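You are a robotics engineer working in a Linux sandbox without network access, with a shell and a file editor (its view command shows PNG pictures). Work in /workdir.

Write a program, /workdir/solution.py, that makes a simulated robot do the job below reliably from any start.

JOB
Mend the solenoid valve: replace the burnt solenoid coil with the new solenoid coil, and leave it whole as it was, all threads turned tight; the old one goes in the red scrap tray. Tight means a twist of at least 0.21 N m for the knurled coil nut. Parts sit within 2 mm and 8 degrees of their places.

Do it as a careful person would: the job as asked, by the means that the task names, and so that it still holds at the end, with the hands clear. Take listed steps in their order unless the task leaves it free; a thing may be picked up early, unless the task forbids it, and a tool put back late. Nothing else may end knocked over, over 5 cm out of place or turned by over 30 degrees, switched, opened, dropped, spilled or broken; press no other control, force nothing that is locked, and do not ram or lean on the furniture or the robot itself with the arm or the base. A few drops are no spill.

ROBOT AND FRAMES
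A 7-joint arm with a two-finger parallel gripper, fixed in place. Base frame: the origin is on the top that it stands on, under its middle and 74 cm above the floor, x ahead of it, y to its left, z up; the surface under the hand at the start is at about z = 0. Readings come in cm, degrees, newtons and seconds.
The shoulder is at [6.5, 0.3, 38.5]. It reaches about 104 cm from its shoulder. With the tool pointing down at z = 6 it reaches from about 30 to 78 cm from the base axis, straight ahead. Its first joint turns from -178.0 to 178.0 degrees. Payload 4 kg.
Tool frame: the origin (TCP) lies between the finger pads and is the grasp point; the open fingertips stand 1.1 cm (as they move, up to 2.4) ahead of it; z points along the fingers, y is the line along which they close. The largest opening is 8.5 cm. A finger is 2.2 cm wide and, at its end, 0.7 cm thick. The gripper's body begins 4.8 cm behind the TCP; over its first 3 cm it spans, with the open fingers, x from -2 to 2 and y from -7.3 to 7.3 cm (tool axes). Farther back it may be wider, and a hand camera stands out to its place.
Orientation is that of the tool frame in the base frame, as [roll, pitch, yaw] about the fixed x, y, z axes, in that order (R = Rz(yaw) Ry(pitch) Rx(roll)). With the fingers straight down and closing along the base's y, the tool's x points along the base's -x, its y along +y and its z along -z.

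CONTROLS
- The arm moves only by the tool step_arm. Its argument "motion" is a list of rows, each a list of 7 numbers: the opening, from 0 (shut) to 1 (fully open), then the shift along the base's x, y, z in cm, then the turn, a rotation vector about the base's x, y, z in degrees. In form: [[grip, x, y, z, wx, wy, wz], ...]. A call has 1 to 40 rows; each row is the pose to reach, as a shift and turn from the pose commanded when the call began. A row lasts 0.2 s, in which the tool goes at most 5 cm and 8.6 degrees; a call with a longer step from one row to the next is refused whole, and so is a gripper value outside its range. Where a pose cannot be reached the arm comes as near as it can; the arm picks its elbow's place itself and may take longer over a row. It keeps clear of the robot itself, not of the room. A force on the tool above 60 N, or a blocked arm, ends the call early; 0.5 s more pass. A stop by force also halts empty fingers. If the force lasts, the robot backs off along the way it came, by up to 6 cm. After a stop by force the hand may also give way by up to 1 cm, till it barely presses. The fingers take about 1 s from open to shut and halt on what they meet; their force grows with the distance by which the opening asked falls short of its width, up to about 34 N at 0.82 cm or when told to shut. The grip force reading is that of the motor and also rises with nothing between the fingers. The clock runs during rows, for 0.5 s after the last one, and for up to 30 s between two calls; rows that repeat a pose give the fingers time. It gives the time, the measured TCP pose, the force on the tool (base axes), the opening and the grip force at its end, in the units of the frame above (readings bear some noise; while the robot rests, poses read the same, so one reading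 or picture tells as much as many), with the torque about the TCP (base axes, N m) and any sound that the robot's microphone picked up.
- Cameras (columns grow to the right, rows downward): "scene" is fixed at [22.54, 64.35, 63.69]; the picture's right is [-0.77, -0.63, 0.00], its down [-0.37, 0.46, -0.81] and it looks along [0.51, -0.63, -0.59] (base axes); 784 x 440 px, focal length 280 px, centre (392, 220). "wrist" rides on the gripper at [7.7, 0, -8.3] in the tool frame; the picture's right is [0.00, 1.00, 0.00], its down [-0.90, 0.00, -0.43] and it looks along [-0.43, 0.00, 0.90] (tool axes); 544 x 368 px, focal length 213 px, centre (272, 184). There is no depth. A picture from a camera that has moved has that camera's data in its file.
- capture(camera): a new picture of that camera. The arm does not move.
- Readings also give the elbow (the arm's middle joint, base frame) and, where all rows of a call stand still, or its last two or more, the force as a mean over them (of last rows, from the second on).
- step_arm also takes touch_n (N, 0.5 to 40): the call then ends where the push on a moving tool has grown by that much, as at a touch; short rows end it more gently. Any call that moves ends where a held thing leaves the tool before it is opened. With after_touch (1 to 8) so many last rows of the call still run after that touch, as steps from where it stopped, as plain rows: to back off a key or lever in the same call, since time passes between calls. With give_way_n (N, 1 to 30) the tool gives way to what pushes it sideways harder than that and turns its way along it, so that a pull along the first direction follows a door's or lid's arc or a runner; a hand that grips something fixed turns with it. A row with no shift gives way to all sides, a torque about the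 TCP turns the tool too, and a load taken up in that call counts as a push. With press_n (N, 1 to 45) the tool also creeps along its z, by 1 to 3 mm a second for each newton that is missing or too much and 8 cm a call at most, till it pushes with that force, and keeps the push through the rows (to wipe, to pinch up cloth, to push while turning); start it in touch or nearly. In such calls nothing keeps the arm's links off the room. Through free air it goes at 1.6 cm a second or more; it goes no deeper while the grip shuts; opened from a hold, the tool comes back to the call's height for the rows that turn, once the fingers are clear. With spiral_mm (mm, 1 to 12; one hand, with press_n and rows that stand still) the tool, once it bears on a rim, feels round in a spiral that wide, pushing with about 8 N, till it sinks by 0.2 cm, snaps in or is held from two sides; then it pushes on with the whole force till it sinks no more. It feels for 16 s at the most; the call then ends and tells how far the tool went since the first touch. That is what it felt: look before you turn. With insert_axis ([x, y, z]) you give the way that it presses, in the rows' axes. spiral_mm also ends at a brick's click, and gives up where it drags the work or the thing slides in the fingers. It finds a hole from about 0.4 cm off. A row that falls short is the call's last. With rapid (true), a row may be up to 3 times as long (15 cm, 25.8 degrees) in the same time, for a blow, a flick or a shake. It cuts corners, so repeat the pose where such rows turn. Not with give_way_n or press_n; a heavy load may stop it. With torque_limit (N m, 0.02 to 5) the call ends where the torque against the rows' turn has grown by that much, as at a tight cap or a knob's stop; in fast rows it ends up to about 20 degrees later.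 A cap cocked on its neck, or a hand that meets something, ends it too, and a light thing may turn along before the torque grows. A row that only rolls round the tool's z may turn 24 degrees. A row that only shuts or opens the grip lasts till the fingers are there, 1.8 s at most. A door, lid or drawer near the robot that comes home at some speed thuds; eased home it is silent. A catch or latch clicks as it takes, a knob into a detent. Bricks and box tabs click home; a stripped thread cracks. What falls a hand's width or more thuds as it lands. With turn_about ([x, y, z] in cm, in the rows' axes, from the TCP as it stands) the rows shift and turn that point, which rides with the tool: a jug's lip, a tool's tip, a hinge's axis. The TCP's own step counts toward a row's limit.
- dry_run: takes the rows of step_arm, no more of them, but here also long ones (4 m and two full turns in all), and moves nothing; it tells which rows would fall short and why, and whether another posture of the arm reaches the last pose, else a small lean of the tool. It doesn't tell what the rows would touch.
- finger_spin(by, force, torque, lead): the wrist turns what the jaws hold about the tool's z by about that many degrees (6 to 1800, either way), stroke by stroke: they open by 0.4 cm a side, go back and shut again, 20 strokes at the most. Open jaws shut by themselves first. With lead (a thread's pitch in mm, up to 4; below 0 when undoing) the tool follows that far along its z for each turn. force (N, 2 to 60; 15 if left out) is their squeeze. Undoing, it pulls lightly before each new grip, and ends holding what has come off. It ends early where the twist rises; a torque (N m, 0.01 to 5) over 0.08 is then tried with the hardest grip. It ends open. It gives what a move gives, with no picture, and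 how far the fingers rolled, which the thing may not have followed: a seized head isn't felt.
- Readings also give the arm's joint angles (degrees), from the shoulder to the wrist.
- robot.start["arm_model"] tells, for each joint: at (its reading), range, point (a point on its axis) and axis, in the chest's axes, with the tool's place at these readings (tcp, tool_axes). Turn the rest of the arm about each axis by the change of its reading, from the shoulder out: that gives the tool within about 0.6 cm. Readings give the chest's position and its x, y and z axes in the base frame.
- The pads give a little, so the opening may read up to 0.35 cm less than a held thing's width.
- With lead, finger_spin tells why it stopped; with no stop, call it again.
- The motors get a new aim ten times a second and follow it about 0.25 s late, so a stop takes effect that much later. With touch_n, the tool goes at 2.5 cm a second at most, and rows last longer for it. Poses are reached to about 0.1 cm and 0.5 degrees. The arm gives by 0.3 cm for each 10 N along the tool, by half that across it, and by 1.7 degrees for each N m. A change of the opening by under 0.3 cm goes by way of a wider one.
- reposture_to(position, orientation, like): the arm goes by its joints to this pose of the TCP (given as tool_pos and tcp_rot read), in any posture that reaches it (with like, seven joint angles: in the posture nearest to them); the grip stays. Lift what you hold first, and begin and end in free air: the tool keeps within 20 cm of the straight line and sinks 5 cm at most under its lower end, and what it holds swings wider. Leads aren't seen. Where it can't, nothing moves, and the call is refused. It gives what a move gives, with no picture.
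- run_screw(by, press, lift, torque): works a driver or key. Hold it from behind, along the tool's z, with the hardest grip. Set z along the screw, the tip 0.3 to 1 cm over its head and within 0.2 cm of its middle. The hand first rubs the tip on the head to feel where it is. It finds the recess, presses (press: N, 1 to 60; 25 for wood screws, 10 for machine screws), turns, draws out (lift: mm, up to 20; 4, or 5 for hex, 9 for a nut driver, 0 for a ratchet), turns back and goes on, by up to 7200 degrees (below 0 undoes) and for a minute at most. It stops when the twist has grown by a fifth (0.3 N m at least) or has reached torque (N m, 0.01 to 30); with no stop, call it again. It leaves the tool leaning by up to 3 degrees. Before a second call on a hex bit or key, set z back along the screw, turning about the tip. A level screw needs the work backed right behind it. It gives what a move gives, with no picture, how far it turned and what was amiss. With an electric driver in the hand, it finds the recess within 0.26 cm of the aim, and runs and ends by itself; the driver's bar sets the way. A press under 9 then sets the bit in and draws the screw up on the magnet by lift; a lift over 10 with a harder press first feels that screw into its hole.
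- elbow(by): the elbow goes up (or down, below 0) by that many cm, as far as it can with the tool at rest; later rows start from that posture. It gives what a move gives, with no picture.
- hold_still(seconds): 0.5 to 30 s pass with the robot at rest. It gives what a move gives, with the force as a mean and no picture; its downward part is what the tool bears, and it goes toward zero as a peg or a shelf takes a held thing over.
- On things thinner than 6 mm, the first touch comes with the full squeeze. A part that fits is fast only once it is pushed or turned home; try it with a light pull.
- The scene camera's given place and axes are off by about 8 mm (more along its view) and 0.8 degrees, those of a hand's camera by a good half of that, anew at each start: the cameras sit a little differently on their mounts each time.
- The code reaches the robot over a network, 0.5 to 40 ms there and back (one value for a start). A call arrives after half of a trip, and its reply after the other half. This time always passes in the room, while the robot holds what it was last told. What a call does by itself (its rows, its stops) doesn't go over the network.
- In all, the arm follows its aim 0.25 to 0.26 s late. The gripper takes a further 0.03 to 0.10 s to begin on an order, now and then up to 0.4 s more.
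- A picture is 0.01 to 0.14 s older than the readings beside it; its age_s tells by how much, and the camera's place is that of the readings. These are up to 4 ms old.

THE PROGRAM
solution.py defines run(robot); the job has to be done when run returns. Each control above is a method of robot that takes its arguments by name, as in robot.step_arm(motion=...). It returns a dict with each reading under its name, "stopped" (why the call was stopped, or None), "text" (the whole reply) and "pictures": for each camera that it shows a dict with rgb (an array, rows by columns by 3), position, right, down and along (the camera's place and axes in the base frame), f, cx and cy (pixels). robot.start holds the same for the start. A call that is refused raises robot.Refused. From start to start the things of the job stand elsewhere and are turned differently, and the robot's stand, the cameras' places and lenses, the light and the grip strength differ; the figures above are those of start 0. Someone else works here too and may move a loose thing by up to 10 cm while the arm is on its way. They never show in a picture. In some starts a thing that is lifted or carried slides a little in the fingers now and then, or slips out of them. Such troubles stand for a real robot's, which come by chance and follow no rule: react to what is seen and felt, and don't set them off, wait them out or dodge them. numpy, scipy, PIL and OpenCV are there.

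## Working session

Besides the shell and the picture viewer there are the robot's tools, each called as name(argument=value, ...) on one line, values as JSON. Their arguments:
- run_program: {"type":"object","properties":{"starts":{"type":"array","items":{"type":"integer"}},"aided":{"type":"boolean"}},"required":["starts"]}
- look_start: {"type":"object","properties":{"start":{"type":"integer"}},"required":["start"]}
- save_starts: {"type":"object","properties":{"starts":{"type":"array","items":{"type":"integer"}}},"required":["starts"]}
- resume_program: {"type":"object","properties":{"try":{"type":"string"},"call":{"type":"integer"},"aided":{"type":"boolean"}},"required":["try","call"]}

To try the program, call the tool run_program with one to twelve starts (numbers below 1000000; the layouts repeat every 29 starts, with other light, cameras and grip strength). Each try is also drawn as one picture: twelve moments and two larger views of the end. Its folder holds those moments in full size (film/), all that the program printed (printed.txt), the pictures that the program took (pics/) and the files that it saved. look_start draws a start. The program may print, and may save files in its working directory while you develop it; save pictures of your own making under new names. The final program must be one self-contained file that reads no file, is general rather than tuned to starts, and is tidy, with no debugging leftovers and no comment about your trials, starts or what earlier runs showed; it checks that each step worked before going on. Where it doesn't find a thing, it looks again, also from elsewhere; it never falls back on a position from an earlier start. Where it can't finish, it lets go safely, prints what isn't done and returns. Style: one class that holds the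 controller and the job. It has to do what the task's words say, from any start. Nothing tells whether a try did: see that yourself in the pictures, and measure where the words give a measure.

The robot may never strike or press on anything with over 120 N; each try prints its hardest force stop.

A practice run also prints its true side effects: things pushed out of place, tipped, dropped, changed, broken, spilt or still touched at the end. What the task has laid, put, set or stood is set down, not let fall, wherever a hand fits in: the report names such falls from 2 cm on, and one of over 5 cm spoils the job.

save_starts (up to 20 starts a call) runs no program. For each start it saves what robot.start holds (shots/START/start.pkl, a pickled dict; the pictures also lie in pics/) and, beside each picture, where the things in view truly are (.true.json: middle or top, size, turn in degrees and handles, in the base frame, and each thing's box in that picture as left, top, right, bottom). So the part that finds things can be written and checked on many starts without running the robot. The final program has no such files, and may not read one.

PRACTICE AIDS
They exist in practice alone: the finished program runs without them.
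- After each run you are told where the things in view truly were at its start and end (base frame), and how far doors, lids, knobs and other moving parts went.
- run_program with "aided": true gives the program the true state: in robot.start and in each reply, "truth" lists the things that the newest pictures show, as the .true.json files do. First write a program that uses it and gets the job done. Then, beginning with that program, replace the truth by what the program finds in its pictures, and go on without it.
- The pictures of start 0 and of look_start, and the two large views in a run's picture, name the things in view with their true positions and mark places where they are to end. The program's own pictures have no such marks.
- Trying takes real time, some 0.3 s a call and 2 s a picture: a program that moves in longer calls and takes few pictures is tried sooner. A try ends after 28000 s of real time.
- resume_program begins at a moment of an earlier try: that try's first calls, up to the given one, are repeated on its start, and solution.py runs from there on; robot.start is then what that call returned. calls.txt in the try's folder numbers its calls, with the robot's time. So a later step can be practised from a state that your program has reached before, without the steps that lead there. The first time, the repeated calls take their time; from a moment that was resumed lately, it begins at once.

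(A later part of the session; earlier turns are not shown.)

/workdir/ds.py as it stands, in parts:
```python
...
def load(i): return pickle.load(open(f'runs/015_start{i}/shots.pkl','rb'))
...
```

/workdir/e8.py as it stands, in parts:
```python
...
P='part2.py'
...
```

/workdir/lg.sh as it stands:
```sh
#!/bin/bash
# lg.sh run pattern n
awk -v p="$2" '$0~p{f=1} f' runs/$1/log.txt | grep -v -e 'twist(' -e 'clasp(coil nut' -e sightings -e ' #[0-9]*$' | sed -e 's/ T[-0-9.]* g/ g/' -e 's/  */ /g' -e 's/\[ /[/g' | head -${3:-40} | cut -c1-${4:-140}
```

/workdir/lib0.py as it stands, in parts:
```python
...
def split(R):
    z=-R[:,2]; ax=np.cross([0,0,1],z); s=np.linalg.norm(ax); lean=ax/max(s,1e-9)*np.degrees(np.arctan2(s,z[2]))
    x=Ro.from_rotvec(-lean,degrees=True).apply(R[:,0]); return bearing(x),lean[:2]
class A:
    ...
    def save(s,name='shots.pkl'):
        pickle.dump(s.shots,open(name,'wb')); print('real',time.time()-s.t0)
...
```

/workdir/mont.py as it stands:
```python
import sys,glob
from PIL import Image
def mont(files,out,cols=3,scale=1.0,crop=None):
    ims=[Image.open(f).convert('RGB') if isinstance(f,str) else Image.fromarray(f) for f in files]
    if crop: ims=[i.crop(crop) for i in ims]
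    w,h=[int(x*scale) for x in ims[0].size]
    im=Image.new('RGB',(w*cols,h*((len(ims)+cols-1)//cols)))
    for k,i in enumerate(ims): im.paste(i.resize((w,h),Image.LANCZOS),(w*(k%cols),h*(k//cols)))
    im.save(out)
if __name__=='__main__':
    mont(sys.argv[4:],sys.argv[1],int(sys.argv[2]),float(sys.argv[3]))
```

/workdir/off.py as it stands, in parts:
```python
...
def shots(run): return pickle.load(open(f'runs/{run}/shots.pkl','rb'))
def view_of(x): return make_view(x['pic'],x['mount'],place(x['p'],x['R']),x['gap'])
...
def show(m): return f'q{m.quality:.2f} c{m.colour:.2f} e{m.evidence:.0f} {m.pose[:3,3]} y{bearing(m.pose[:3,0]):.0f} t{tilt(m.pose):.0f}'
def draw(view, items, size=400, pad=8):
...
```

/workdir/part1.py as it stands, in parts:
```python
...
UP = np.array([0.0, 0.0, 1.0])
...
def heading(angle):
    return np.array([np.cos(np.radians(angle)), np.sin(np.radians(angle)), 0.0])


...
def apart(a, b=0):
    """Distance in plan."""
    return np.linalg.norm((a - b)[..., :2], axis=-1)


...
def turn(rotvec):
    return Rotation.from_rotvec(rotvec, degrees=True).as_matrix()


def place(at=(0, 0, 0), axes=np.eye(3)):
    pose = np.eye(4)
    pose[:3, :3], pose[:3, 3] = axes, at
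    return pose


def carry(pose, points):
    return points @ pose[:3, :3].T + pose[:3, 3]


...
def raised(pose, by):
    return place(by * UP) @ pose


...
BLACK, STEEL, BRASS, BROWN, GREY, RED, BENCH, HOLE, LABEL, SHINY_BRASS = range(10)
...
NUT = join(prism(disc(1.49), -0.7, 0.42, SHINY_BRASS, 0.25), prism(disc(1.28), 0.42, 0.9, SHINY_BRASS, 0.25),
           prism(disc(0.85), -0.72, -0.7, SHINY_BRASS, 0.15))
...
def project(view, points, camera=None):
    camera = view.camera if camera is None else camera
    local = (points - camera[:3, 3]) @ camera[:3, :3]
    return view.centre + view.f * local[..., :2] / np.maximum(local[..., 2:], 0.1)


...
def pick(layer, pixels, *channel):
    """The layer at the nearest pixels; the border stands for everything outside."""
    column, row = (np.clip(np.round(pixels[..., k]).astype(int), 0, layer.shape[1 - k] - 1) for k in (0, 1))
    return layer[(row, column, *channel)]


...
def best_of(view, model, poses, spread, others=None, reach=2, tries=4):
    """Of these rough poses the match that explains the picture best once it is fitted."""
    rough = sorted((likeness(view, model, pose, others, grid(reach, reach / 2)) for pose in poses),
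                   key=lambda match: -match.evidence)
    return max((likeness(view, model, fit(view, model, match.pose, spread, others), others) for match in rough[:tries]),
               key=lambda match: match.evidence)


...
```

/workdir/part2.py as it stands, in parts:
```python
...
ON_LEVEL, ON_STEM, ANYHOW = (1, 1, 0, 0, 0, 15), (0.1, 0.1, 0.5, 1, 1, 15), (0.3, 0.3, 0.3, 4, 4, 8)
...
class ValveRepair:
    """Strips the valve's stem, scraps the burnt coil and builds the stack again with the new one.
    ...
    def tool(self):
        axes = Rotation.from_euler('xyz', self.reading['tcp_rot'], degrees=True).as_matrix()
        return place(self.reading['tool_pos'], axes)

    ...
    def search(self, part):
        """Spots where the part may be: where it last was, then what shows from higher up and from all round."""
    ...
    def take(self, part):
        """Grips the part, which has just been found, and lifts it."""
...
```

```bash
cd /workdir && python3 - <<'E'
import pickle
S=pickle.load(open('runs/036_start74/shots.pkl','rb'))
for key in ('nut','leaflet'):
    last=None
    for i,x in enumerate(S):
        for t in x['truth']:
            if key in t['name']:
                v=(t['centre'],t['yaw'],t['tilt'])
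                if v!=last: print(key,i,round(x['t']),v)
                last=v
E
./lg.sh 036_start74 'take_off\\(coil nut' 50 150 | grep -v clasp
```

```text
nut 0 8 ([43.0, 21.0, 15.8], 0.0, 0)
nut 12 182 ([43.1, 21.0, 18.8], 42.0, 0)
nut 13 196 ([142.5, -143.9, -72.5], 140.0, 90)
leaflet 0 8 ([50.2, 47.8, 13.3], -8.0, 0)
leaflet 64 532 ([50.7, 49.2, 13.3], -12.0, 0)
leaflet 72 576 ([51.3, 50.6, 13.3], -16.0, 0)
leaflet 87 644 ([43.0, 95.1, 13.3], 180.0, 0)
leaflet 88 650 ([51.3, 50.6, 13.3], -16.0, 0)
 49.7 take_off(coil nut) -> !!InterruptedError('the coil nut slipped out of the fingers') 
 49.7 find(coil nut) -> [43.02 20.92 15.85]y-94t0
 49.7 seen_on_stem(coil nut) -> True [43.02 20.92 15.85]y-94t0
 54.2 take(coil nut) -> [43.04 21. 18.83]y126t0
 54.2 unscrew() -> 
 180.4 move() -> False [43.07 20.95 20.61]y136t180 F[-0.1, 0.2, -1.3] g3.01 38.9 q[28, 30, -2, 107, 1, 42, 106]
 181.7 park() -> !!InterruptedError('the coil nut slipped out of the fingers') 
 181.7 gauge() -> True [43.16 20.84 18.76]y123t1 grip [-0.14 -0.02 1.85]y13t179 gap 3.01
 181.7 choose() -> [44.98 6.86 2.59]y-90t180 
 181.7 lower([44.98 6.86 2.59]y-90t180) -> !!InterruptedError('the coil nut slipped out of the fingers') [43.81 15.9 20.66]y55t180 F[-1.2, -0.3, 0.1] 
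 186.8 recover() -> 
 188.5 take_off(coil nut) -> 
 188.5 find(coil nut) -> [47.78 22.84 5.82]y0t90
 188.5 seen_on_stem(coil nut) -> False [43.72 15.81 18.8 ]y43t1
 188.5 move() -> False [43.76 15.94 23.57]y55t180 F[0.7, 0.6, 0.0] g5.12 0.0 q[38, 26, 21, 109, -13, 46, 45]
 195.5 move() -> False [42.99 20.91 23.46]y-90t180 F[-0.1, -0.7, 0.4] g5.12 0.1 q[68, 38, 60, 107, -39, 58, -82]
 198.9 look_at([43.72 15.81 18.8 ],36,None) -> view [39.77 19.7 35.91]y-45t180 F[0.2, -0.2, -0.2] g5.12 0.0 q[72, 19, 56, 101, -17, 69, -57]
 198.9 move() -> False [43.2 20.98 36. ]y-45t180 F[0.1, -0.2, -0.9] g5.12 0.0 q[67, 25, 55, 94, -21, 73, -53]
 201.9 close_look(coil nut,[46.83 22.63 5.17]) -> q0.72/c0.13@[47.78 22.84 5.82]y0t90 
 201.9 look_at([46.83 22.63 5.17],22) -> view [42.94 26.38 22.06]y-45t180 F[0.6, 0.2, 0.3] g5.12 0.0 q[65, 38, 46, 102, -32, 55, -51]
 205.4 right_way_round(coil nut,[47.78 22.84 5.82]y0t90) -> [47.78 22.84 5.82]y0t90 
 205.4 look_at([30.78 22.74 5.82],22,-179.66) -> view [36.32 22.78 22.07]y-180t180 F[0.4, 0.0, -0.6] g5.12 0.0 q[26, 25, -15, 114, 10, 41, 134]
 212.7 look_at([64.78 22.94 5.82],22,0.34) -> view [59.3 22.97 21.93]y1t180 F[-0.2, 0.4, -0.5] g5.12 0.1 q[40, 49, 33, 73, -27, 66, -4]
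 218.4 take_off(sound coil) -> 
 218.4 find(sound coil) -> [43.02 20.92 12.85]y-90t0
 218.4 seen_on_stem(sound coil) -> True [43.02 20.92 12.85]y-90t0
 221.8 take(sound coil) -> [43.02 20.95 19.54]y-90t0
 225.6 move() -> False [43.12 20.89 14.49]y-90t180 F[-0.4, -0.5, -0.3] g6.05 0.0 q[63, 47, 52, 111, -51, 48, -72]
 229.9 move() -> False [43.03 20.95 21.22]y-90t180 F[0.0, 1.1, -2.3] g4.23 38.0 q[67, 41, 59, 108, -42, 57, -79]
 232.0 park() -> 
 232.0 gauge() -> True [43.03 20.97 19.55]y-90t1 grip [-0.02 -0.01 1.67]y-0t180 gap 4.23
 232.0 choose() -> [44.99 6.98 3.83]y-90t180 
 232.0 lower([44.99 6.98 3.83]y-90t180) -> [44.91 7. 9.78]y-90t180 F[0.2, 0.1, -0.5] g5.9 0.1 q[40, 49, 44, 118, -58, 38, -46]
 237.1 move() -> True [44.9 6.87 3.83]y-90t180 F[-0.4, 0.7, -2.9] g4.23 38.0 q[34, 56, 36, 118, -69, 31, -37]
 243.8 take_off(spacer) -> 
 243.8 find(spacer) -> [43.02 20.92 10.25]y-83t0
 243.8 seen_on_stem(spacer) -> True [43.02 20.92 10.25]y-83t0
 243.8 move() -> False [45.01 6.96 22.09]y-90t180 F[-0.3, -0.4, 0.0] g5.9 0.1 q[50, 36, 59, 113, -39, 53, -61]
 247.2 take(spacer) -> [43.03 21.02 17.9 ]y-83t0
 251.0 move() -> False [43. 20.96 12.24]y-90t180 F[-0.4, 0.5, 0.9] g5.99 0.0 q[61, 49, 49, 112, -53, 45, -71]
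 255.1 move() -> False [43.03 21. 19.89]y-90t180 F[-0.6, -0.7, -0.7] g4.19 37.5 q[66, 42, 57, 109, -44, 54, -78]
 257.4 park() -> 
 257.4 gauge() -> True [43.05 21.08 17.89]y-84t0 grip [-0.08 -0.02 2. ]y-6t180 gap 4.19
 257.4 choose() -> [56.98 9.92 2.49]y-90t180 
 257.4 lower([56.98 9.92 2.49]y-90t180) -> [56.87 10.03 8.45]y-90t180 F[0.2, 0.2, -0.3] g5.89 0.0 q[37, 59, 45, 93, -52, 51, -61]
 257.4 move() -> False [43.07 21.01 21.34]y-90t180 F[0.3, 0.4, -0.6] g4.19 37.8 q[67, 40, 58, 108, -42, 56, -80]
 264.2 move() -> True [56.98 9.95 2.45]y-90t180 F[0.2, 0.0, 0.5] g4.19 37.8 q[35, 65, 42, 92, -57, 46, -58]
 271.0 scrap() -> 
```

```bash
cd /workdir && awk '$1>518 && $1<585' runs/036_start74/log.txt | grep -v sightings | sed -e 's/ T[-0-9.]* g/ g/' -e 's/  */ /g' | cut -c1-170; cat > t25.py <<'E'
from off import *
from PIL import Image
import re
ims=[]
for run,t in (('036_start70',470.9),('036_start71',458.1)):
    L=open(f'runs/{run}/log.txt').read().split('\n'); S=shots(run)
    i=next(i for i,l in enumerate(L) if l.strip().startswith(str(t)) and 'gauge' in l)
    n=next(int(k.split('#')[1]) for k in L[i:] if '#' in k); v=view_of(S[n])
    m=re.search(r'\[(.*?)\]y(-?\d+)',L[i]); pose=place(np.array(m[1].split(),float),turn(int(m[2])*UP))
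    print(n,[(x['t'],t['centre'],t['tilt']) for x in S[n:n+2] for t in x['truth'] if 'nut' in t['name']],m[0])
    prior=S[n]['poses']['coil nut']
    for g in (prior,pose):
        print(show(best_of(v,NUT,[g],ANYHOW,reach=6)))
    ims.append(draw(v,[(NUT,pose)],420,30))
Image.fromarray(np.hstack(ims)).save('v/a.png')
E
python3 t25.py
```

```text
 520.2 #63
 520.2 take(coil nut) -> !!InterruptedError('the coil nut is no longer where it was') [28.92 43.42 1.62]y-2t91
 520.2 choose() -> [29. 43.42 2.82]y178t180 
 520.2 move() -> False [17.41 43.86 28.06]y178t180 F[0.1, 0.2, -0.1] g5.16 0.0 q[64, 28, -16, 96, 9, 58, 94]
 523.1 move() -> False [29.04 43.29 7.61]y178t180 F[0.2, -0.3, -0.5] g5.16 0.1 q[56, 51, -10, 98, 14, 32, 104]
 532.2 #64
 532.2 recover() -> 
 533.1 screw_on() -> !!InterruptedError('the coil nut is no longer where it was') 
 533.1 fetch(coil nut) -> !!InterruptedError('the coil nut is no longer where it was') 
 533.1 find(coil nut) -> [28.96 46.29 1.57]y-1t95
 533.1 close_look(coil nut,[28.92 43.42 1.62]) -> q0.42/c0.45@[30.79 44.89 0.85]y0t0 
 533.1 look_at([28.92 43.42 1.62],22) -> view [25.99 38.77 22.01]y57t180 F[0.6, -0.7, -0.3] g5.16 0.0 q[73, 30, 14, 104, -10, 47, 4]
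 533.1 move() -> False [28.95 43.39 26.33]y178t180 F[-0.9, 0.0, 0.1] g5.16 0.1 q[52, 33, -15, 90, 10, 58, 108]
 540.5 #65
 540.5 look_at([28.92 43.42 1.62],36,None) -> view [25.96 38.8 35.92]y57t180 F[0.4, -0.1, -0.2] g5.16 0.1 q[75, 20, 17, 91, -6, 70, 1]
 540.5 move() -> False [25.94 38.78 36.11]y57t180 F[0.8, -0.7, 0.7] g5.16 0.1 q[75, 20, 17, 91, -6, 70, 1]
 543.8 #66
 543.8 close_look(coil nut,[38.15 23.35 5.82]) -> view 
 543.8 look_at([38.15 23.35 5.82],22) -> view [35.34 18.74 21.99]y57t180 F[-0.2, 0.2, -0.2] g5.16 0.1 q[50, 22, 22, 121, -13, 39, 38]
 548.2 #67
 548.2 close_look(coil nut,[46.41 23.63 5.82]) -> view 
 548.2 look_at([46.41 23.63 5.82],22) -> view [43.44 19.03 22.07]y57t180 F[-0.4, 0.7, 0.4] g5.16 0.0 q[43, 29, 23, 108, -16, 46, 46]
 550.0 #68
 550.0 close_look(coil nut,[30.63 45.09 0.85]) -> q0.76/c0.39@[28.96 46.29 1.57]y-1t95 
 550.0 look_at([30.63 45.09 0.85],22) -> view [27.56 40.48 21.86]y57t180 F[-0.4, -0.7, 0.0] g5.16 0.1 q[76, 34, 21, 100, -15, 50, 9]
 552.6 #69
 552.6 right_way_round(coil nut,[28.96 46.29 1.57]y-1t95) -> [28.96 46.29 1.57]y-1t95 
 552.6 look_at([45.89 46.23 0.08],22,-0.18) -> view [40.38 46.2 32.94]y0t180 F[-0.2, -0.3, -0.3] g5.16 0.0 q[70, 43, 37, 64, -24, 81, -37]
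 552.6 move() -> False [27.65 40.48 33.17]y57t180 F[0.3, 1.0, 0.6] g5.16 0.0 q[78, 25, 25, 90, -11, 67, 6]
 557.3 #70
 557.3 look_at([12.02 46.34 3.05],22,179.82) -> view [17.68 46.36 21.82]y180t180 F[0.5, -0.5, 0.0] g5.16 0.0 q[72, 35, -6, 95, 4, 50, 100]
 564.4 #71
 564.4 take(coil nut) -> !!InterruptedError('the coil nut is no longer where it was') [28.96 46.29 1.57]y-1t95
 564.4 choose() -> [28.78 46.29 2.78]y180t180 
 564.4 move() -> False [17.67 46.39 26.45]y180t180 F[-0.2, 0.0, 0.1] g5.16 0.0 q[72, 31, -7, 92, 4, 57, 100]
 567.4 move() -> False [28.95 46.4 7.66]y180t180 F[0.0, 0.1, 0.5] g5.16 0.1 q[61, 53, -4, 92, 6, 36, 111]
 575.8 #72
 575.8 recover() -> 
 576.8 screw_on() -> !!RuntimeError('the coil nut is not to be found') 
 576.8 fetch(coil nut) -> !!RuntimeError('the coil nut is not to be found') 
 576.8 find(coil nut) -> !!RuntimeError('the coil nut is not to be found') [28.96 46.29 1.57]y-1t95
 576.8 close_look(coil nut,[28.96 46.29 1.57]) -> q0.39/c0.36@[31.15 47.66 0.85]y0t0 
 576.8 look_at([28.96 46.29 1.57],22) -> view [26.23 41.52 21.97]y60t180 F[-0.3, -0.6, 0.0] g5.16 0.0 q[80, 34, 24, 100, -17, 50, 11]
 576.8 move() -> False [28.83 46.38 26.41]y180t180 F[-0.2, 0.0, 0.2] g5.16 0.1 q[61, 36, -5, 84, 4, 61, 113]
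 584.2 #73
 584.2 look_at([28.96 46.29 1.57],36,None) -> view [26.13 41.63 35.91]y60t180 F[-0.4, -0.7, 0.0] g5.16 0.0 q[82, 24, 27, 87, -11, 72, 6]
 584.2 move() -> False [26.21 41.56 36.14]y60t180 F[0.8, 0.3, -1.2] g5.16 0.2 q[82, 24, 27, 86, -11, 72, 6]
43 [(470.9, [33.8, 38.3, 18.0], 0), (804.7, [34.0, 38.1, 15.9], 0)] [34.66 37.99 17.12]y158
q0.59 c0.79 e31 [33.78 38.29 17.97] y158 t1
q0.77 c0.90 e43 [34.9  37.93 16.86] y161 t5
45 [(458.1, [28.8, 53.0, 18.0], 0), (781.1, [29.1, 53.0, 15.9], 0)] [29.62 53.   17.21]y169
q0.67 c0.87 e38 [28.89 53.1  17.96] y167 t0
q0.78 c0.95 e44 [29.95 52.91 16.87] y170 t4
```

View /workdir/v/a.png

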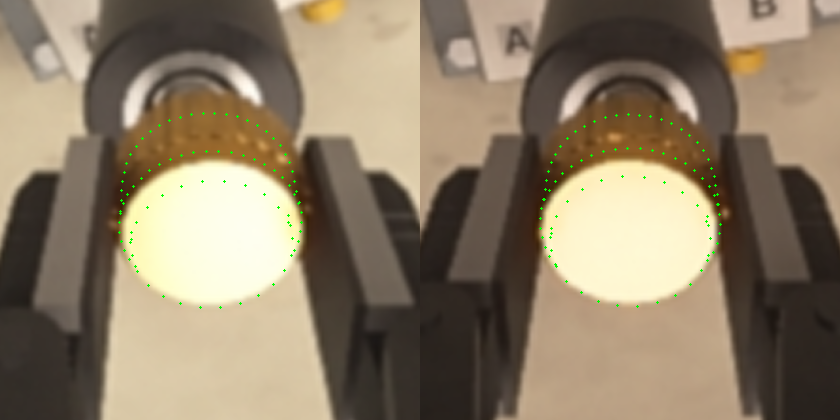

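```bash
cd /workdir && cat > t27.py <<'E'
from off import *
import glob,re
KEY={'coil nut':'knurled coil nut','sound coil':'solenoid coil','new coil':'solenoid coil','spacer':'coil spacer','burnt coil':'burnt solenoid coil'}
G=[];rows=[]
for f in sorted(glob.glob('runs/0[23]*/shots.pkl')):
    run=f.split('/')[1]
    try: S=shots(run); Q=pickle.load(open(f'runs/{run}/q.pkl','rb'))
    except Exception: continue
    L=open(f'runs/{run}/log.txt').read().split('\n')
    for fn,name,fell,n,q,c in Q:
        if fn=='gauge' and run>='023':
            x=S[n]; T=[t for t in x['truth'] if t['name']==KEY[name]]
            if not T: continue
            t=min(T,key=lambda t:np.linalg.norm(np.array(t['centre'])-x['p']))
            if np.linalg.norm(np.array(t['centre'])-x['p'])<7: G.append((run,n,name,fell,{k:x[k] for k in x if k!='truth'},t))
    for i,l in enumerate(L):
        m=re.search(r'close_look\(coil nut.*-> q([\d.]+)/c([-\d.]+)@\[(.*?)\]y(-?\d+)t(\d+)',l)
        if m:
            n=next(int(k.split('#')[1]) for k in L[i:] if '#' in k); p=np.array(m[3].split(),float)
            T=[t for t in S[n]['truth'] if 'nut' in t['name']]
            ok=bool(T) and np.linalg.norm(np.array(T[0]['centre'])-p)<1.2
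            rows.append((ok,25<int(m[5])<155,float(m[1]),float(m[2]),run,n))
pickle.dump([g for g in G if g[2]=='coil nut'],open('g_nut.pkl','wb'))
pickle.dump([g for g in G if g[2]!='coil nut'][::2],open('g_other.pkl','wb'))
print(len(G))
for ok in (True,False):
    for ly in (True,False):
        R=sorted((r for r in rows if r[0]==ok and r[1]==ly),key=lambda r:r[3]*(1 if ok else -1))
        print(ok,ly,len(R),[(r[2],r[3],r[4][:3]+r[4][9:]) for r in R[:14]])
E
python3 t27.py; ls -la g_*.pkl
```

```text
555
True True 0 []
True False 45 [(0.94, 0.77, '02541'), (0.9, 0.79, '02648'), (0.88, 0.79, '02656'), (0.98, 0.8, '02547'), (0.96, 0.81, '02763'), (0.91, 0.82, '02763'), (0.98, 0.83, '02653'), (0.94, 0.83, '02761'), (0.95, 0.84, '03678'), (0.97, 0.84, '03680'), (0.96, 0.85, '02539'), (0.98, 0.85, '02541'), (0.96, 0.85, '02762'), (0.96, 0.85, '03677')]
False True 3 [(0.84, 0.55, '03674'), (0.76, 0.39, '03674'), (0.72, 0.13, '03674')]
False False 2 [(0.42, 0.45, '03674'), (0.39, 0.36, '03674')]
-rw-r--r-- 1 agent agent  77088043 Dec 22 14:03 g_nut.pkl
-rw-r--r-- 1 agent agent 128833219 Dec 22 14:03 g_other.pkl
```

```bash
cd /workdir && cat > t28.py <<'E'
import glob,re
for f in sorted(glob.glob('runs/0[23]*/log.txt')):
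    L=open(f).read().split('\n'); out=[]
    for i,l in enumerate(L):
        m=re.search(r'close_look\((coil nut|sound coil|new coil|burnt coil).*-> q([\d.]+)/c([-\d.]+)@\[(.*?)\]y(-?\d+)t(\d+)',l)
        if m and (m[1]=='coil nut' and int(m[6])>25 or float(m[3])<0.65 and float(m[2])>0.55):
            nxt=next((k for k in L[i+1:] if re.search(r' (take|close_look)\(',k)),'')
            out.append(f"{m[1][:5]} q{m[2]} c{m[3]} t{m[6]} z{m[4].split()[2]}"+('+' if 'take('+m[1] in nxt and '!!' not in nxt else '-' if 'take('+m[1] in nxt else '?'))
    if out: print(f[5:-8],out[:7])
E
python3 t28.py
```

```text
020_start12 ['burnt q0.87 c0.49 t0 z2.54?']
020_start13 ['burnt q0.87 c0.54 t0 z2.54?']
020_start15 ['burnt q0.85 c0.50 t0 z2.54?']
020_start16 ['burnt q0.87 c0.59 t0 z2.54?']
020_start17 ['burnt q0.84 c0.45 t0 z2.54?']
020_start18 ['burnt q0.84 c0.51 t0 z2.54?']
020_start20 ['burnt q0.82 c0.39 t0 z2.54?']
020_start21 ['burnt q0.85 c0.49 t0 z2.54?']
020_start5 ['burnt q0.84 c0.50 t0 z2.54?']
021_start13 ['coil  q0.59 c0.35 t90 z1.5?', 'coil  q0.58 c0.44 t90 z1.5?', 'coil  q0.61 c0.57 t90 z1.5?']
021_start14 ['coil  q0.77 c0.64 t90 z1.5?']
021_start26 ['burnt q0.67 c0.37 t180 z2.54?']
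021_start27 ['burnt q0.82 c0.44 t180 z2.54?']
021_start4 ['burnt q0.64 c0.39 t180 z2.54?']
022_start0 ['burnt q0.88 c0.54 t0 z2.54?']
022_start1 ['coil  q1.00 c0.85 t180 z0.85?', 'coil  q0.96 c0.83 t180 z0.85+', 'coil  q0.49 c0.25 t180 z0.85?', 'coil  q0.42 c0.20 t180 z0.85?']
022_start10 ['coil  q0.80 c0.77 t180 z0.85?']
022_start12 ['coil  q1.02 c0.92 t180 z0.85?', 'burnt q0.91 c0.56 t0 z2.54?']
022_start2 ['burnt q0.90 c0.58 t0 z2.54?', 'coil  q1.02 c0.88 t180 z0.85+', 'coil  q0.47 c0.33 t180 z0.85?', 'coil  q0.49 c0.32 t180 z0.85?']
022_start21 ['coil  q0.99 c0.86 t180 z0.85?', 'burnt q0.90 c0.62 t0 z2.54?']
022_start24 ['burnt q0.90 c0.57 t0 z2.54?']
022_start5 ['burnt q0.89 c0.63 t0 z2.54?']
023_start0 ['burnt q0.90 c0.54 t0 z2.54?', 'burnt q0.87 c0.54 t0 z2.54?']
023_start1 ['coil  q0.96 c0.82 t180 z0.85?', 'burnt q0.91 c0.64 t0 z2.54?', 'coil  q0.99 c0.86 t180 z0.85+', 'coil  q0.83 c0.81 t90 z1.5+']
023_start10 ['coil  q1.00 c0.88 t180 z0.85?', 'burnt q0.88 c0.59 t0 z2.54?', 'coil  q0.94 c0.84 t180 z0.85+', 'coil  q0.77 c0.62 t90 z1.5+', 'burnt q0.85 c0.62 t0 z2.54?']
023_start12 ['coil  q0.79 c0.89 t90 z1.5?', 'burnt q0.88 c0.57 t0 z2.54?', 'coil  q0.80 c0.89 t90 z1.5+', 'coil  q0.86 c0.83 t90 z1.5+', 'burnt q0.89 c0.57 t0 z2.54?']
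023_start2 ['coil  q1.02 c0.89 t180 z0.85?', 'burnt q0.90 c0.58 t0 z2.54?', 'coil  q0.97 c0.85 t180 z0.85+', 'coil  q0.79 c0.84 t90 z1.5+', 'coil  q0.98 c0.86 t180 z0.85+', 'burnt q0.88 c0.54 t0 z2.54?']
023_start21 ['coil  q0.97 c0.84 t180 z0.85?', 'burnt q0.92 c0.64 t0 z2.54?', 'coil  q0.98 c0.89 t180 z0.85+', 'coil  q0.79 c0.87 t90 z1.5+', 'coil  q0.97 c0.83 t180 z0.85+', 'coil  q0.75 c0.76 t90 z1.5+', 'coil  q1.02 c0.84 t180 z0.85+']
023_start24 ['coil  q1.02 c0.89 t180 z0.85?', 'burnt q0.91 c0.59 t0 z2.54?', 'coil  q0.97 c0.91 t180 z0.85+', 'coil  q0.72 c0.54 t180 z0.85?', 'coil  q0.68 c0.54 t180 z0.85?', 'coil  q1.05 c0.88 t180 z0.85+', 'coil  q0.78 c0.71 t90 z1.5+']
023_start5 ['burnt q0.90 c0.63 t0 z2.54?', 'burnt q0.90 c0.61 t0 z2.54?']
024_start33 ['coil  q0.83 c0.96 t90 z1.5?', 'burnt q0.89 c0.60 t0 z2.54?', 'coil  q0.84 c0.93 t90 z1.5+', 'coil  q0.84 c0.94 t90 z1.5-', 'coil  q0.99 c0.88 t180 z0.85+', 'coil  q0.75 c0.85 t90 z1.5+', 'burnt q0.91 c0.60 t0 z2.54?']
024_start35 ['burnt q0.91 c0.61 t0 z2.54?', 'burnt q0.90 c0.63 t0 z2.54?']
024_start36 ['burnt q0.90 c0.63 t0 z2.54?', 'burnt q0.91 c0.63 t0 z2.54?']
024_start37 ['burnt q0.91 c0.63 t0 z2.54?']
024_start40 ['coil  q0.80 c0.89 t90 z1.5?', 'burnt q0.87 c0.61 t0 z2.54?', 'coil  q0.78 c0.89 t90 z1.5-']
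024_start42 ['burnt q0.86 c0.53 t0 z2.54?', 'coil  q0.97 c0.85 t180 z0.85+', 'coil  q0.78 c0.89 t90 z1.5+', 'burnt q0.80 c0.54 t0 z2.54?']
024_start43 ['burnt q0.88 c0.57 t0 z2.54?', 'burnt q0.89 c0.54 t0 z2.54?']
024_start44 ['burnt q0.87 c0.56 t0 z2.54?', 'burnt q0.88 c0.55 t0 z2.54?']
024_start52 ['coil  q0.81 c0.93 t90 z1.5?']
024_start55 ['burnt q0.92 c0.63 t0 z2.54?']
025_start29 ['burnt q0.92 c0.61 t0 z2.54?', 'burnt q0.89 c0.58 t0 z2.54?']
025_start38 ['burnt q0.87 c0.57 t0 z2.54?', 'burnt q0.85 c0.61 t0 z2.54?']
025_start39 ['burnt q0.83 c0.64 t0 z2.54?']
025_start41 ['burnt q0.91 c0.64 t0 z2.54?']
025_start45 ['coil  q0.96 c0.82 t180 z0.85?', 'burnt q0.87 c0.50 t0 z2.54?', 'coil  q0.93 c0.84 t180 z0.85+', 'coil  q0.85 c0.88 t90 z1.5+', 'burnt q0.85 c0.49 t0 z2.54?']
025_start47 ['burnt q0.94 c0.63 t0 z2.54?', 'burnt q0.85 c0.61 t0 z2.54?']
025_start49 ['burnt q0.87 c0.51 t0 z2.54?', 'burnt q0.83 c0.52 t0 z2.54?']
026_start31 ['burnt q0.79 c0.42 t0 z2.54?', 'burnt q0.78 c0.41 t0 z2.54?']
026_start46 ['burnt q0.77 c0.36 t0 z2.54?', 'burnt q0.76 c0.34 t0 z2.54?']
026_start48 ['burnt q0.76 c0.45 t0 z2.54?', 'burnt q0.75 c0.44 t0 z2.54?']
026_start50 ['burnt q0.76 c0.35 t0 z2.54?', 'burnt q0.75 c0.31 t0 z2.54?']
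026_start51 ['burnt q0.86 c0.60 t0 z2.54?', 'burnt q0.86 c0.58 t0 z2.54?']
026_start52 ['burnt q0.80 c0.47 t0 z2.54?', 'burnt q0.80 c0.39 t0 z2.54?']
026_start53 ['burnt q0.73 c0.37 t0 z2.54?', 'burnt q0.76 c0.33 t0 z2.54?']
026_start54 ['burnt q0.79 c0.40 t0 z2.54?']
026_start56 ['burnt q0.90 c0.64 t0 z2.54?', 'burnt q0.86 c0.62 t0 z2.54?']
027_start54 ['burnt q0.78 c0.39 t0 z2.54?', 'burnt q0.79 c0.38 t0 z2.54?']
027_start58 ['burnt q0.85 c0.58 t0 z2.54?', 'burnt q0.80 c0.50 t0 z2.54?']
027_start59 ['burnt q0.87 c0.56 t0 z2.54?', 'burnt q0.82 c0.44 t0 z2.54?']
027_start60 ['burnt q0.78 c0.36 t0 z2.54?', 'burnt q0.75 c0.29 t0 z2.54?']
027_start61 ['burnt q0.82 c0.55 t0 z2.54?', 'burnt q0.81 c0.55 t0 z2.54?']
027_start62 ['burnt q0.71 c0.27 t0 z2.54?', 'burnt q0.69 c0.25 t0 z2.54?', 'burnt q0.72 c0.29 t0 z2.54?', 'burnt q0.71 c0.26 t0 z2.54?', 'burnt q0.75 c0.39 t0 z2.54?']
027_start63 ['burnt q0.80 c0.54 t0 z2.54?', 'burnt q0.78 c0.46 t0 z2.54?']
027_start64 ['burnt q0.75 c0.34 t0 z2.54?', 'burnt q0.77 c0.35 t0 z2.54?']
027_start65 ['burnt q0.76 c0.32 t0 z2.54?', 'burnt q0.77 c0.31 t0 z2.54?']
027_start66 ['burnt q0.80 c0.46 t0 z2.54?', 'burnt q0.78 c0.45 t0 z2.54?']
027_start67 ['burnt q0.86 c0.56 t0 z2.54?']
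027_start68 ['burnt q0.80 c0.60 t0 z2.54?', 'burnt q0.82 c0.62 t0 z2.54?']
036_start69 ['burnt q0.90 c0.61 t0 z2.54?', 'burnt q0.84 c0.61 t0 z2.54?']
036_start70 ['burnt q0.88 c0.57 t0 z2.54?', 'burnt q0.89 c0.51 t0 z2.54?']
036_start71 ['burnt q0.77 c0.33 t0 z2.54?', 'burnt q0.75 c0.30 t0 z2.54?']
036_start72 ['burnt q0.79 c0.42 t0 z2.54?', 'burnt q0.79 c0.46 t0 z2.54?']
036_start73 ['burnt q0.77 c0.33 t0 z2.54?', 'burnt q0.78 c0.30 t0 z2.54?']
036_start74 ['coil  q0.72 c0.13 t90 z5.82?', 'burnt q0.88 c0.54 t0 z2.54?', 'coil  q0.84 c0.55 t91 z1.62-', 'coil  q0.76 c0.39 t95 z1.57-']
036_start75 ['burnt q0.79 c0.47 t0 z2.54?', 'burnt q0.80 c0.48 t0 z2.54?']
036_start76 ['burnt q0.83 c0.52 t0 z2.54?', 'burnt q0.85 c0.52 t0 z2.54?']
036_start77 ['burnt q0.78 c0.40 t0 z2.54?', 'burnt q0.81 c0.42 t0 z2.54?']
036_start78 ['burnt q0.90 c0.61 t0 z2.54?', 'burnt q0.84 c0.59 t0 z2.54?']
036_start80 ['burnt q0.73 c0.28 t0 z2.54?', 'burnt q0.77 c0.36 t0 z2.54?']
```

```bash
cd /workdir && cat > t25.py <<'E'
from off import *
from PIL import Image
import re
run='036_start74'; L=open(f'runs/{run}/log.txt').read().split('\n'); S=shots(run); ims=[]
for i,l in enumerate(L):
    m=re.search(r'close_look\(coil nut.*-> q([\d.]+)/c([-\d.]+)@\[(.*?)\]y(-?\d+)t(\d+)',l)
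    if m and float(m[1])>.7:
        n=next(int(k.split('#')[1]) for k in L[i:] if '#' in k); v=view_of(S[n]); print(n,l[:120])
        pose=place(np.array(m[3].split(),float),turn(int(m[4])*UP)@turn([0,-90,0])@turn([0,0,90]))
        ims.append(draw(v,[(NUT,pose)],420,60))
Image.fromarray(np.hstack(ims)).save('v/a.png')
E
python3 t25.py
```

```text
16  201.9   close_look(coil nut,[46.83 22.63  5.17]) -> q0.72/c0.13@[47.78 22.84  5.82]y0t90 
61  504.7    close_look(coil nut,[29.08 43.01  1.5 ]) -> q0.84/c0.55@[28.92 43.42  1.62]y-2t91 
69  550.0    close_look(coil nut,[30.63 45.09  0.85]) -> q0.76/c0.39@[28.96 46.29  1.57]y-1t95 
```

View /workdir/v/a.png

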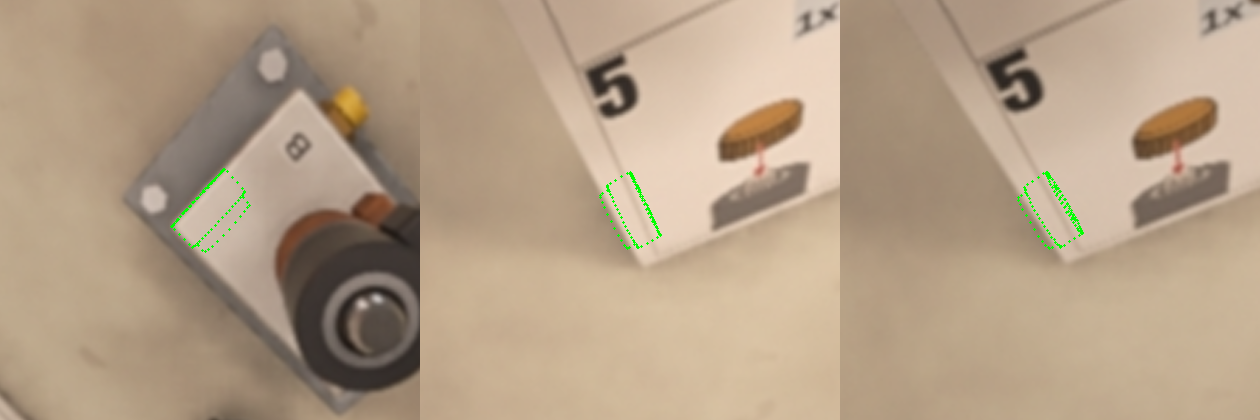

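```bash
cd /workdir && cat > t29.py <<'E'
from off import *
import glob,re
for f in sorted(glob.glob('runs/0[23]*/shots.pkl')):
    run=f.split('/')[1]; L=open(f'runs/{run}/log.txt').read().split('\n'); S=None; out=[]
    for i,l in enumerate(L):
        m=re.search(r'close_look\(coil nut.*-> q([\d.]+)/c([-\d.]+)@\[(.*?)\]y(-?\d+)t(\d+)',l)
        if m and float(m[1])>.5:
            try: S=S or shots(run)
            except Exception: break
            n=next(int(k.split('#')[1]) for k in L[i:] if '#' in k); v=view_of(S[n]); p=np.array(m[3].split(),float)
            T=[t for t in S[n]['truth'] if 'nut' in t['name']]
            ok=bool(T) and np.linalg.norm(np.array(T[0]['centre'])-p)<1.2
            ly=25<int(m[5])<155
            pose=place(p,turn(int(m[4])*UP)@turn([0,-90,0])@turn([0,0,90])) if ly else place(p)
            px=project(v,carry(pose,NUT.spot))
            out.append(f"{'T' if ok else 'F'}{'L' if ly else int(m[5])} {(pick(v.tones,px,BRASS)>0).mean():.2f}")
    if out: print(run[:3]+'_'+run[9:],*out,end=' | ')
E
OMP_NUM_THREADS=1 python3 t29.py; cat > t30.py <<'E'
from off import *
import sys
G=pickle.load(open(sys.argv[1],'rb')); job=ValveRepair(Bag(start=None)); P={p.name:p for p in job.parts}
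out=[]
for run,n,name,fell,x,t in G:
    if fell: continue
    v=view_of(x); tool=place(x['p'],x['R']); part=P[name]; prior=x['poses'][name]; pads=tool@place(1.6*UP); res=[]
    for sag in (0,0.4,0.8,1.2,1.6):
        g=[raised(pads @ place(axes=turn([0, lean, 0])) @ np.linalg.inv(pads) @ prior, -sag) for lean in (0,-7,7)]
        res.append(best_of(v,part.model,g,ANYHOW,reach=6,tries=1))
    true=np.array(t['centre'])-(0.47*heading(t['yaw']-90) if part.lug else 0)
    out.append((run,n,name,prior,true,t['tilt'],tool,res))
pickle.dump(out,open(sys.argv[1].replace('g_','r_'),'wb'))
E
export OMP_NUM_THREADS=1; time (python3 t30.py g_nut.pkl & python3 t30.py g_other.pkl; wait)
```

```text
020_12 T0 0.82 | 020_15 T0 0.84 | 020_16 T0 0.84 | 020_17 T0 0.84 T0 0.88 | 020_18 T0 0.81 | 020_19 T0 0.81 | 020_20 T0 0.83 | 020_21 T0 0.80 | 020_22 T0 0.80 T0 0.81 | 020_5 T0 0.84 T0 0.86 | 021_11 T0 0.87 | 021_14 T0 0.70 FL 0.00 | 021_24 T0 0.86 | 021_25 T0 0.85 | 021_28 T0 0.83 | 022_1 T180 0.85 T180 0.85 | 022_10 T180 0.79 | 022_21 T180 0.85 | 023_10 T180 0.87 T180 0.84 TL 0.56 T0 0.77 | 023_9 T0 0.83 T0 0.84 | 024_32 T0 0.83 | 024_35 T0 0.82 | 024_36 T0 0.82 | 024_37 T0 0.79 | 024_40 TL 0.90 TL 0.89 | 024_42 T0 0.87 T180 0.84 TL 0.82 T0 0.84 | 024_43 T0 0.81 T0 0.81 | 024_55 T0 0.85 T0 0.84 | 025_29 T0 0.84 | 025_30 T0 0.80 | 025_34 T0 0.84 | 025_38 T0 0.80 | 025_39 T0 0.83 T0 0.82 | 025_41 T0 0.77 T0 0.78 | 025_47 T0 0.79 | 026_31 T0 0.83 | 026_46 T0 0.84 | 026_48 T0 0.78 | 026_50 T0 0.83 | 026_51 T0 0.84 | 026_52 T0 0.86 | 026_53 T0 0.82 T0 0.84 | 026_56 T0 0.78 | 026_57 T0 0.81 | 027_54 T0 0.83 | 027_58 T0 0.87 | 027_59 T0 0.85 | 027_60 T0 0.85 | 027_61 T0 0.79 | 027_62 T0 0.85 | 027_63 T0 0.81 T0 0.80 | 027_64 T0 0.81 | 027_65 T0 0.83 | 027_66 T0 0.81 | 027_67 T0 0.87 | 027_68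 T0 0.86 T0 0.86 | 036_69 T0 0.85 | 036_70 T0 0.82 | 036_71 T0 0.82 | 036_72 T0 0.79 | 036_73 T0 0.84 T0 0.86 | 036_74 FL 0.00 FL 0.00 FL 0.00 | 036_75 T0 0.79 | 036_76 T0 0.86 | 036_77 T0 0.84 | 036_78 T0 0.80 | 036_79 T0 0.79 | 036_80 T0 0.83 | 
real	0m39.583s
user	0m59.661s
sys	0m0.626s
```

```bash
cd /workdir && cat > t31.py <<'E'
from off import *
R=pickle.load(open('r_nut.pkl','rb'))+pickle.load(open('r_other.pkl','rb'))
from collections import defaultdict
def ev(rule,label):
    E=defaultdict(list)
    for run,n,name,prior,true,tl,tool,res in R:
        m=rule(name,prior,tool,res); E[name].append((apart(m.pose[:3,3],true),m.pose[2,3]-true[2],run[:3]+run[9:],n))
    print(label,*[f"| {k[:5]} n{len(v)} p90 {np.percentile([e[0] for e in v],90):.2f} max {max(v)[0]:.2f} >.3:{sum(e[0]>.3 for e in v)} dz {max(abs(e[1]) for e in v):.2f}" for k,v in E.items()])
for k in (1,2,3,5): ev(lambda name,prior,tool,res:max(res[:k],key=lambda m:m.evidence),f'sags{k}')
for w in (10,20,40): ev(lambda name,prior,tool,res:max(res,key=lambda m:m.evidence-w*apart(m.pose[:3,3],prior[:3,3])),f'pen{w}')
print('real slides')
for run,n,name,prior,true,tl,tool,res in R:
    d=(true-prior[:3,3])@tool[:3,:3]
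    if np.linalg.norm(d)>0.33 or tl>5: print(run,n,name,d,tl,[(int(m.evidence),round(float(np.linalg.norm(m.pose[:3,3]-true)),2)) for m in res])
E
python3 t31.py
```

```text
sags1 | coil  n128 p90 0.13 max 0.27 >.3:0 dz 0.13 | sound n66 p90 0.12 max 0.86 >.3:2 dz 2.59 | burnt n22 p90 0.10 max 0.12 >.3:0 dz 0.09 | new c n50 p90 0.10 max 0.15 >.3:0 dz 0.13 | space n67 p90 0.09 max 0.15 >.3:0 dz 0.15
sags2 | coil  n128 p90 0.14 max 0.90 >.3:1 dz 0.87 | sound n66 p90 0.12 max 0.64 >.3:2 dz 1.72 | burnt n22 p90 0.10 max 0.13 >.3:0 dz 0.09 | new c n50 p90 0.10 max 0.15 >.3:0 dz 0.12 | space n67 p90 0.10 max 0.15 >.3:0 dz 0.13
sags3 | coil  n128 p90 0.15 max 0.90 >.3:1 dz 0.87 | sound n66 p90 0.12 max 0.60 >.3:2 dz 1.32 | burnt n22 p90 0.10 max 0.13 >.3:0 dz 0.09 | new c n50 p90 0.10 max 0.15 >.3:0 dz 0.12 | space n67 p90 0.11 max 0.17 >.3:0 dz 0.12
sags5 | coil  n128 p90 0.15 max 0.90 >.3:1 dz 0.87 | sound n66 p90 0.11 max 0.94 >.3:1 dz 0.89 | burnt n22 p90 0.10 max 0.13 >.3:0 dz 0.09 | new c n50 p90 0.10 max 0.15 >.3:0 dz 0.12 | space n67 p90 0.11 max 0.17 >.3:0 dz 0.12
pen10 | coil  n128 p90 0.15 max 0.21 >.3:0 dz 0.19 | sound n66 p90 0.11 max 0.94 >.3:1 dz 0.89 | burnt n22 p90 0.10 max 0.13 >.3:0 dz 0.09 | new c n50 p90 0.10 max 0.15 >.3:0 dz 0.12 | space n67 p90 0.11 max 0.17 >.3:0 dz 0.12
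pen20 | coil  n128 p90 0.15 max 0.21 >.3:0 dz 0.19 | sound n66 p90 0.11 max 0.21 >.3:0 dz 0.99 | burnt n22 p90 0.10 max 0.13 >.3:0 dz 0.09 | new c n50 p90 0.10 max 0.15 >.3:0 dz 0.12 | space n67 p90 0.11 max 0.17 >.3:0 dz 0.11
pen40 | coil  n128 p90 0.14 max 0.21 >.3:0 dz 0.19 | sound n66 p90 0.11 max 0.21 >.3:0 dz 0.99 | burnt n22 p90 0.10 max 0.13 >.3:0 dz 0.09 | new c n50 p90 0.10 max 0.15 >.3:0 dz 0.12 | space n67 p90 0.11 max 0.17 >.3:0 dz 0.11
real slides
036_start71 47 coil nut [0.05 0.02 0.4 ] 0 [(38, 0.05), (39, 0.07), (38, 0.08), (39, 0.09), (33, 0.4)]
027_start64 54 sound coil [-0.37 -0.04  2.42] 0 [(-23, 2.73), (22, 1.75), (32, 1.45), (59, 1.0), (139, 0.12)]
027_start64 56 sound coil [-0.38 -0.04  2.43] 0 [(-12, 2.56), (21, 1.84), (52, 1.24), (66, 1.01), (72, 1.29)]
```

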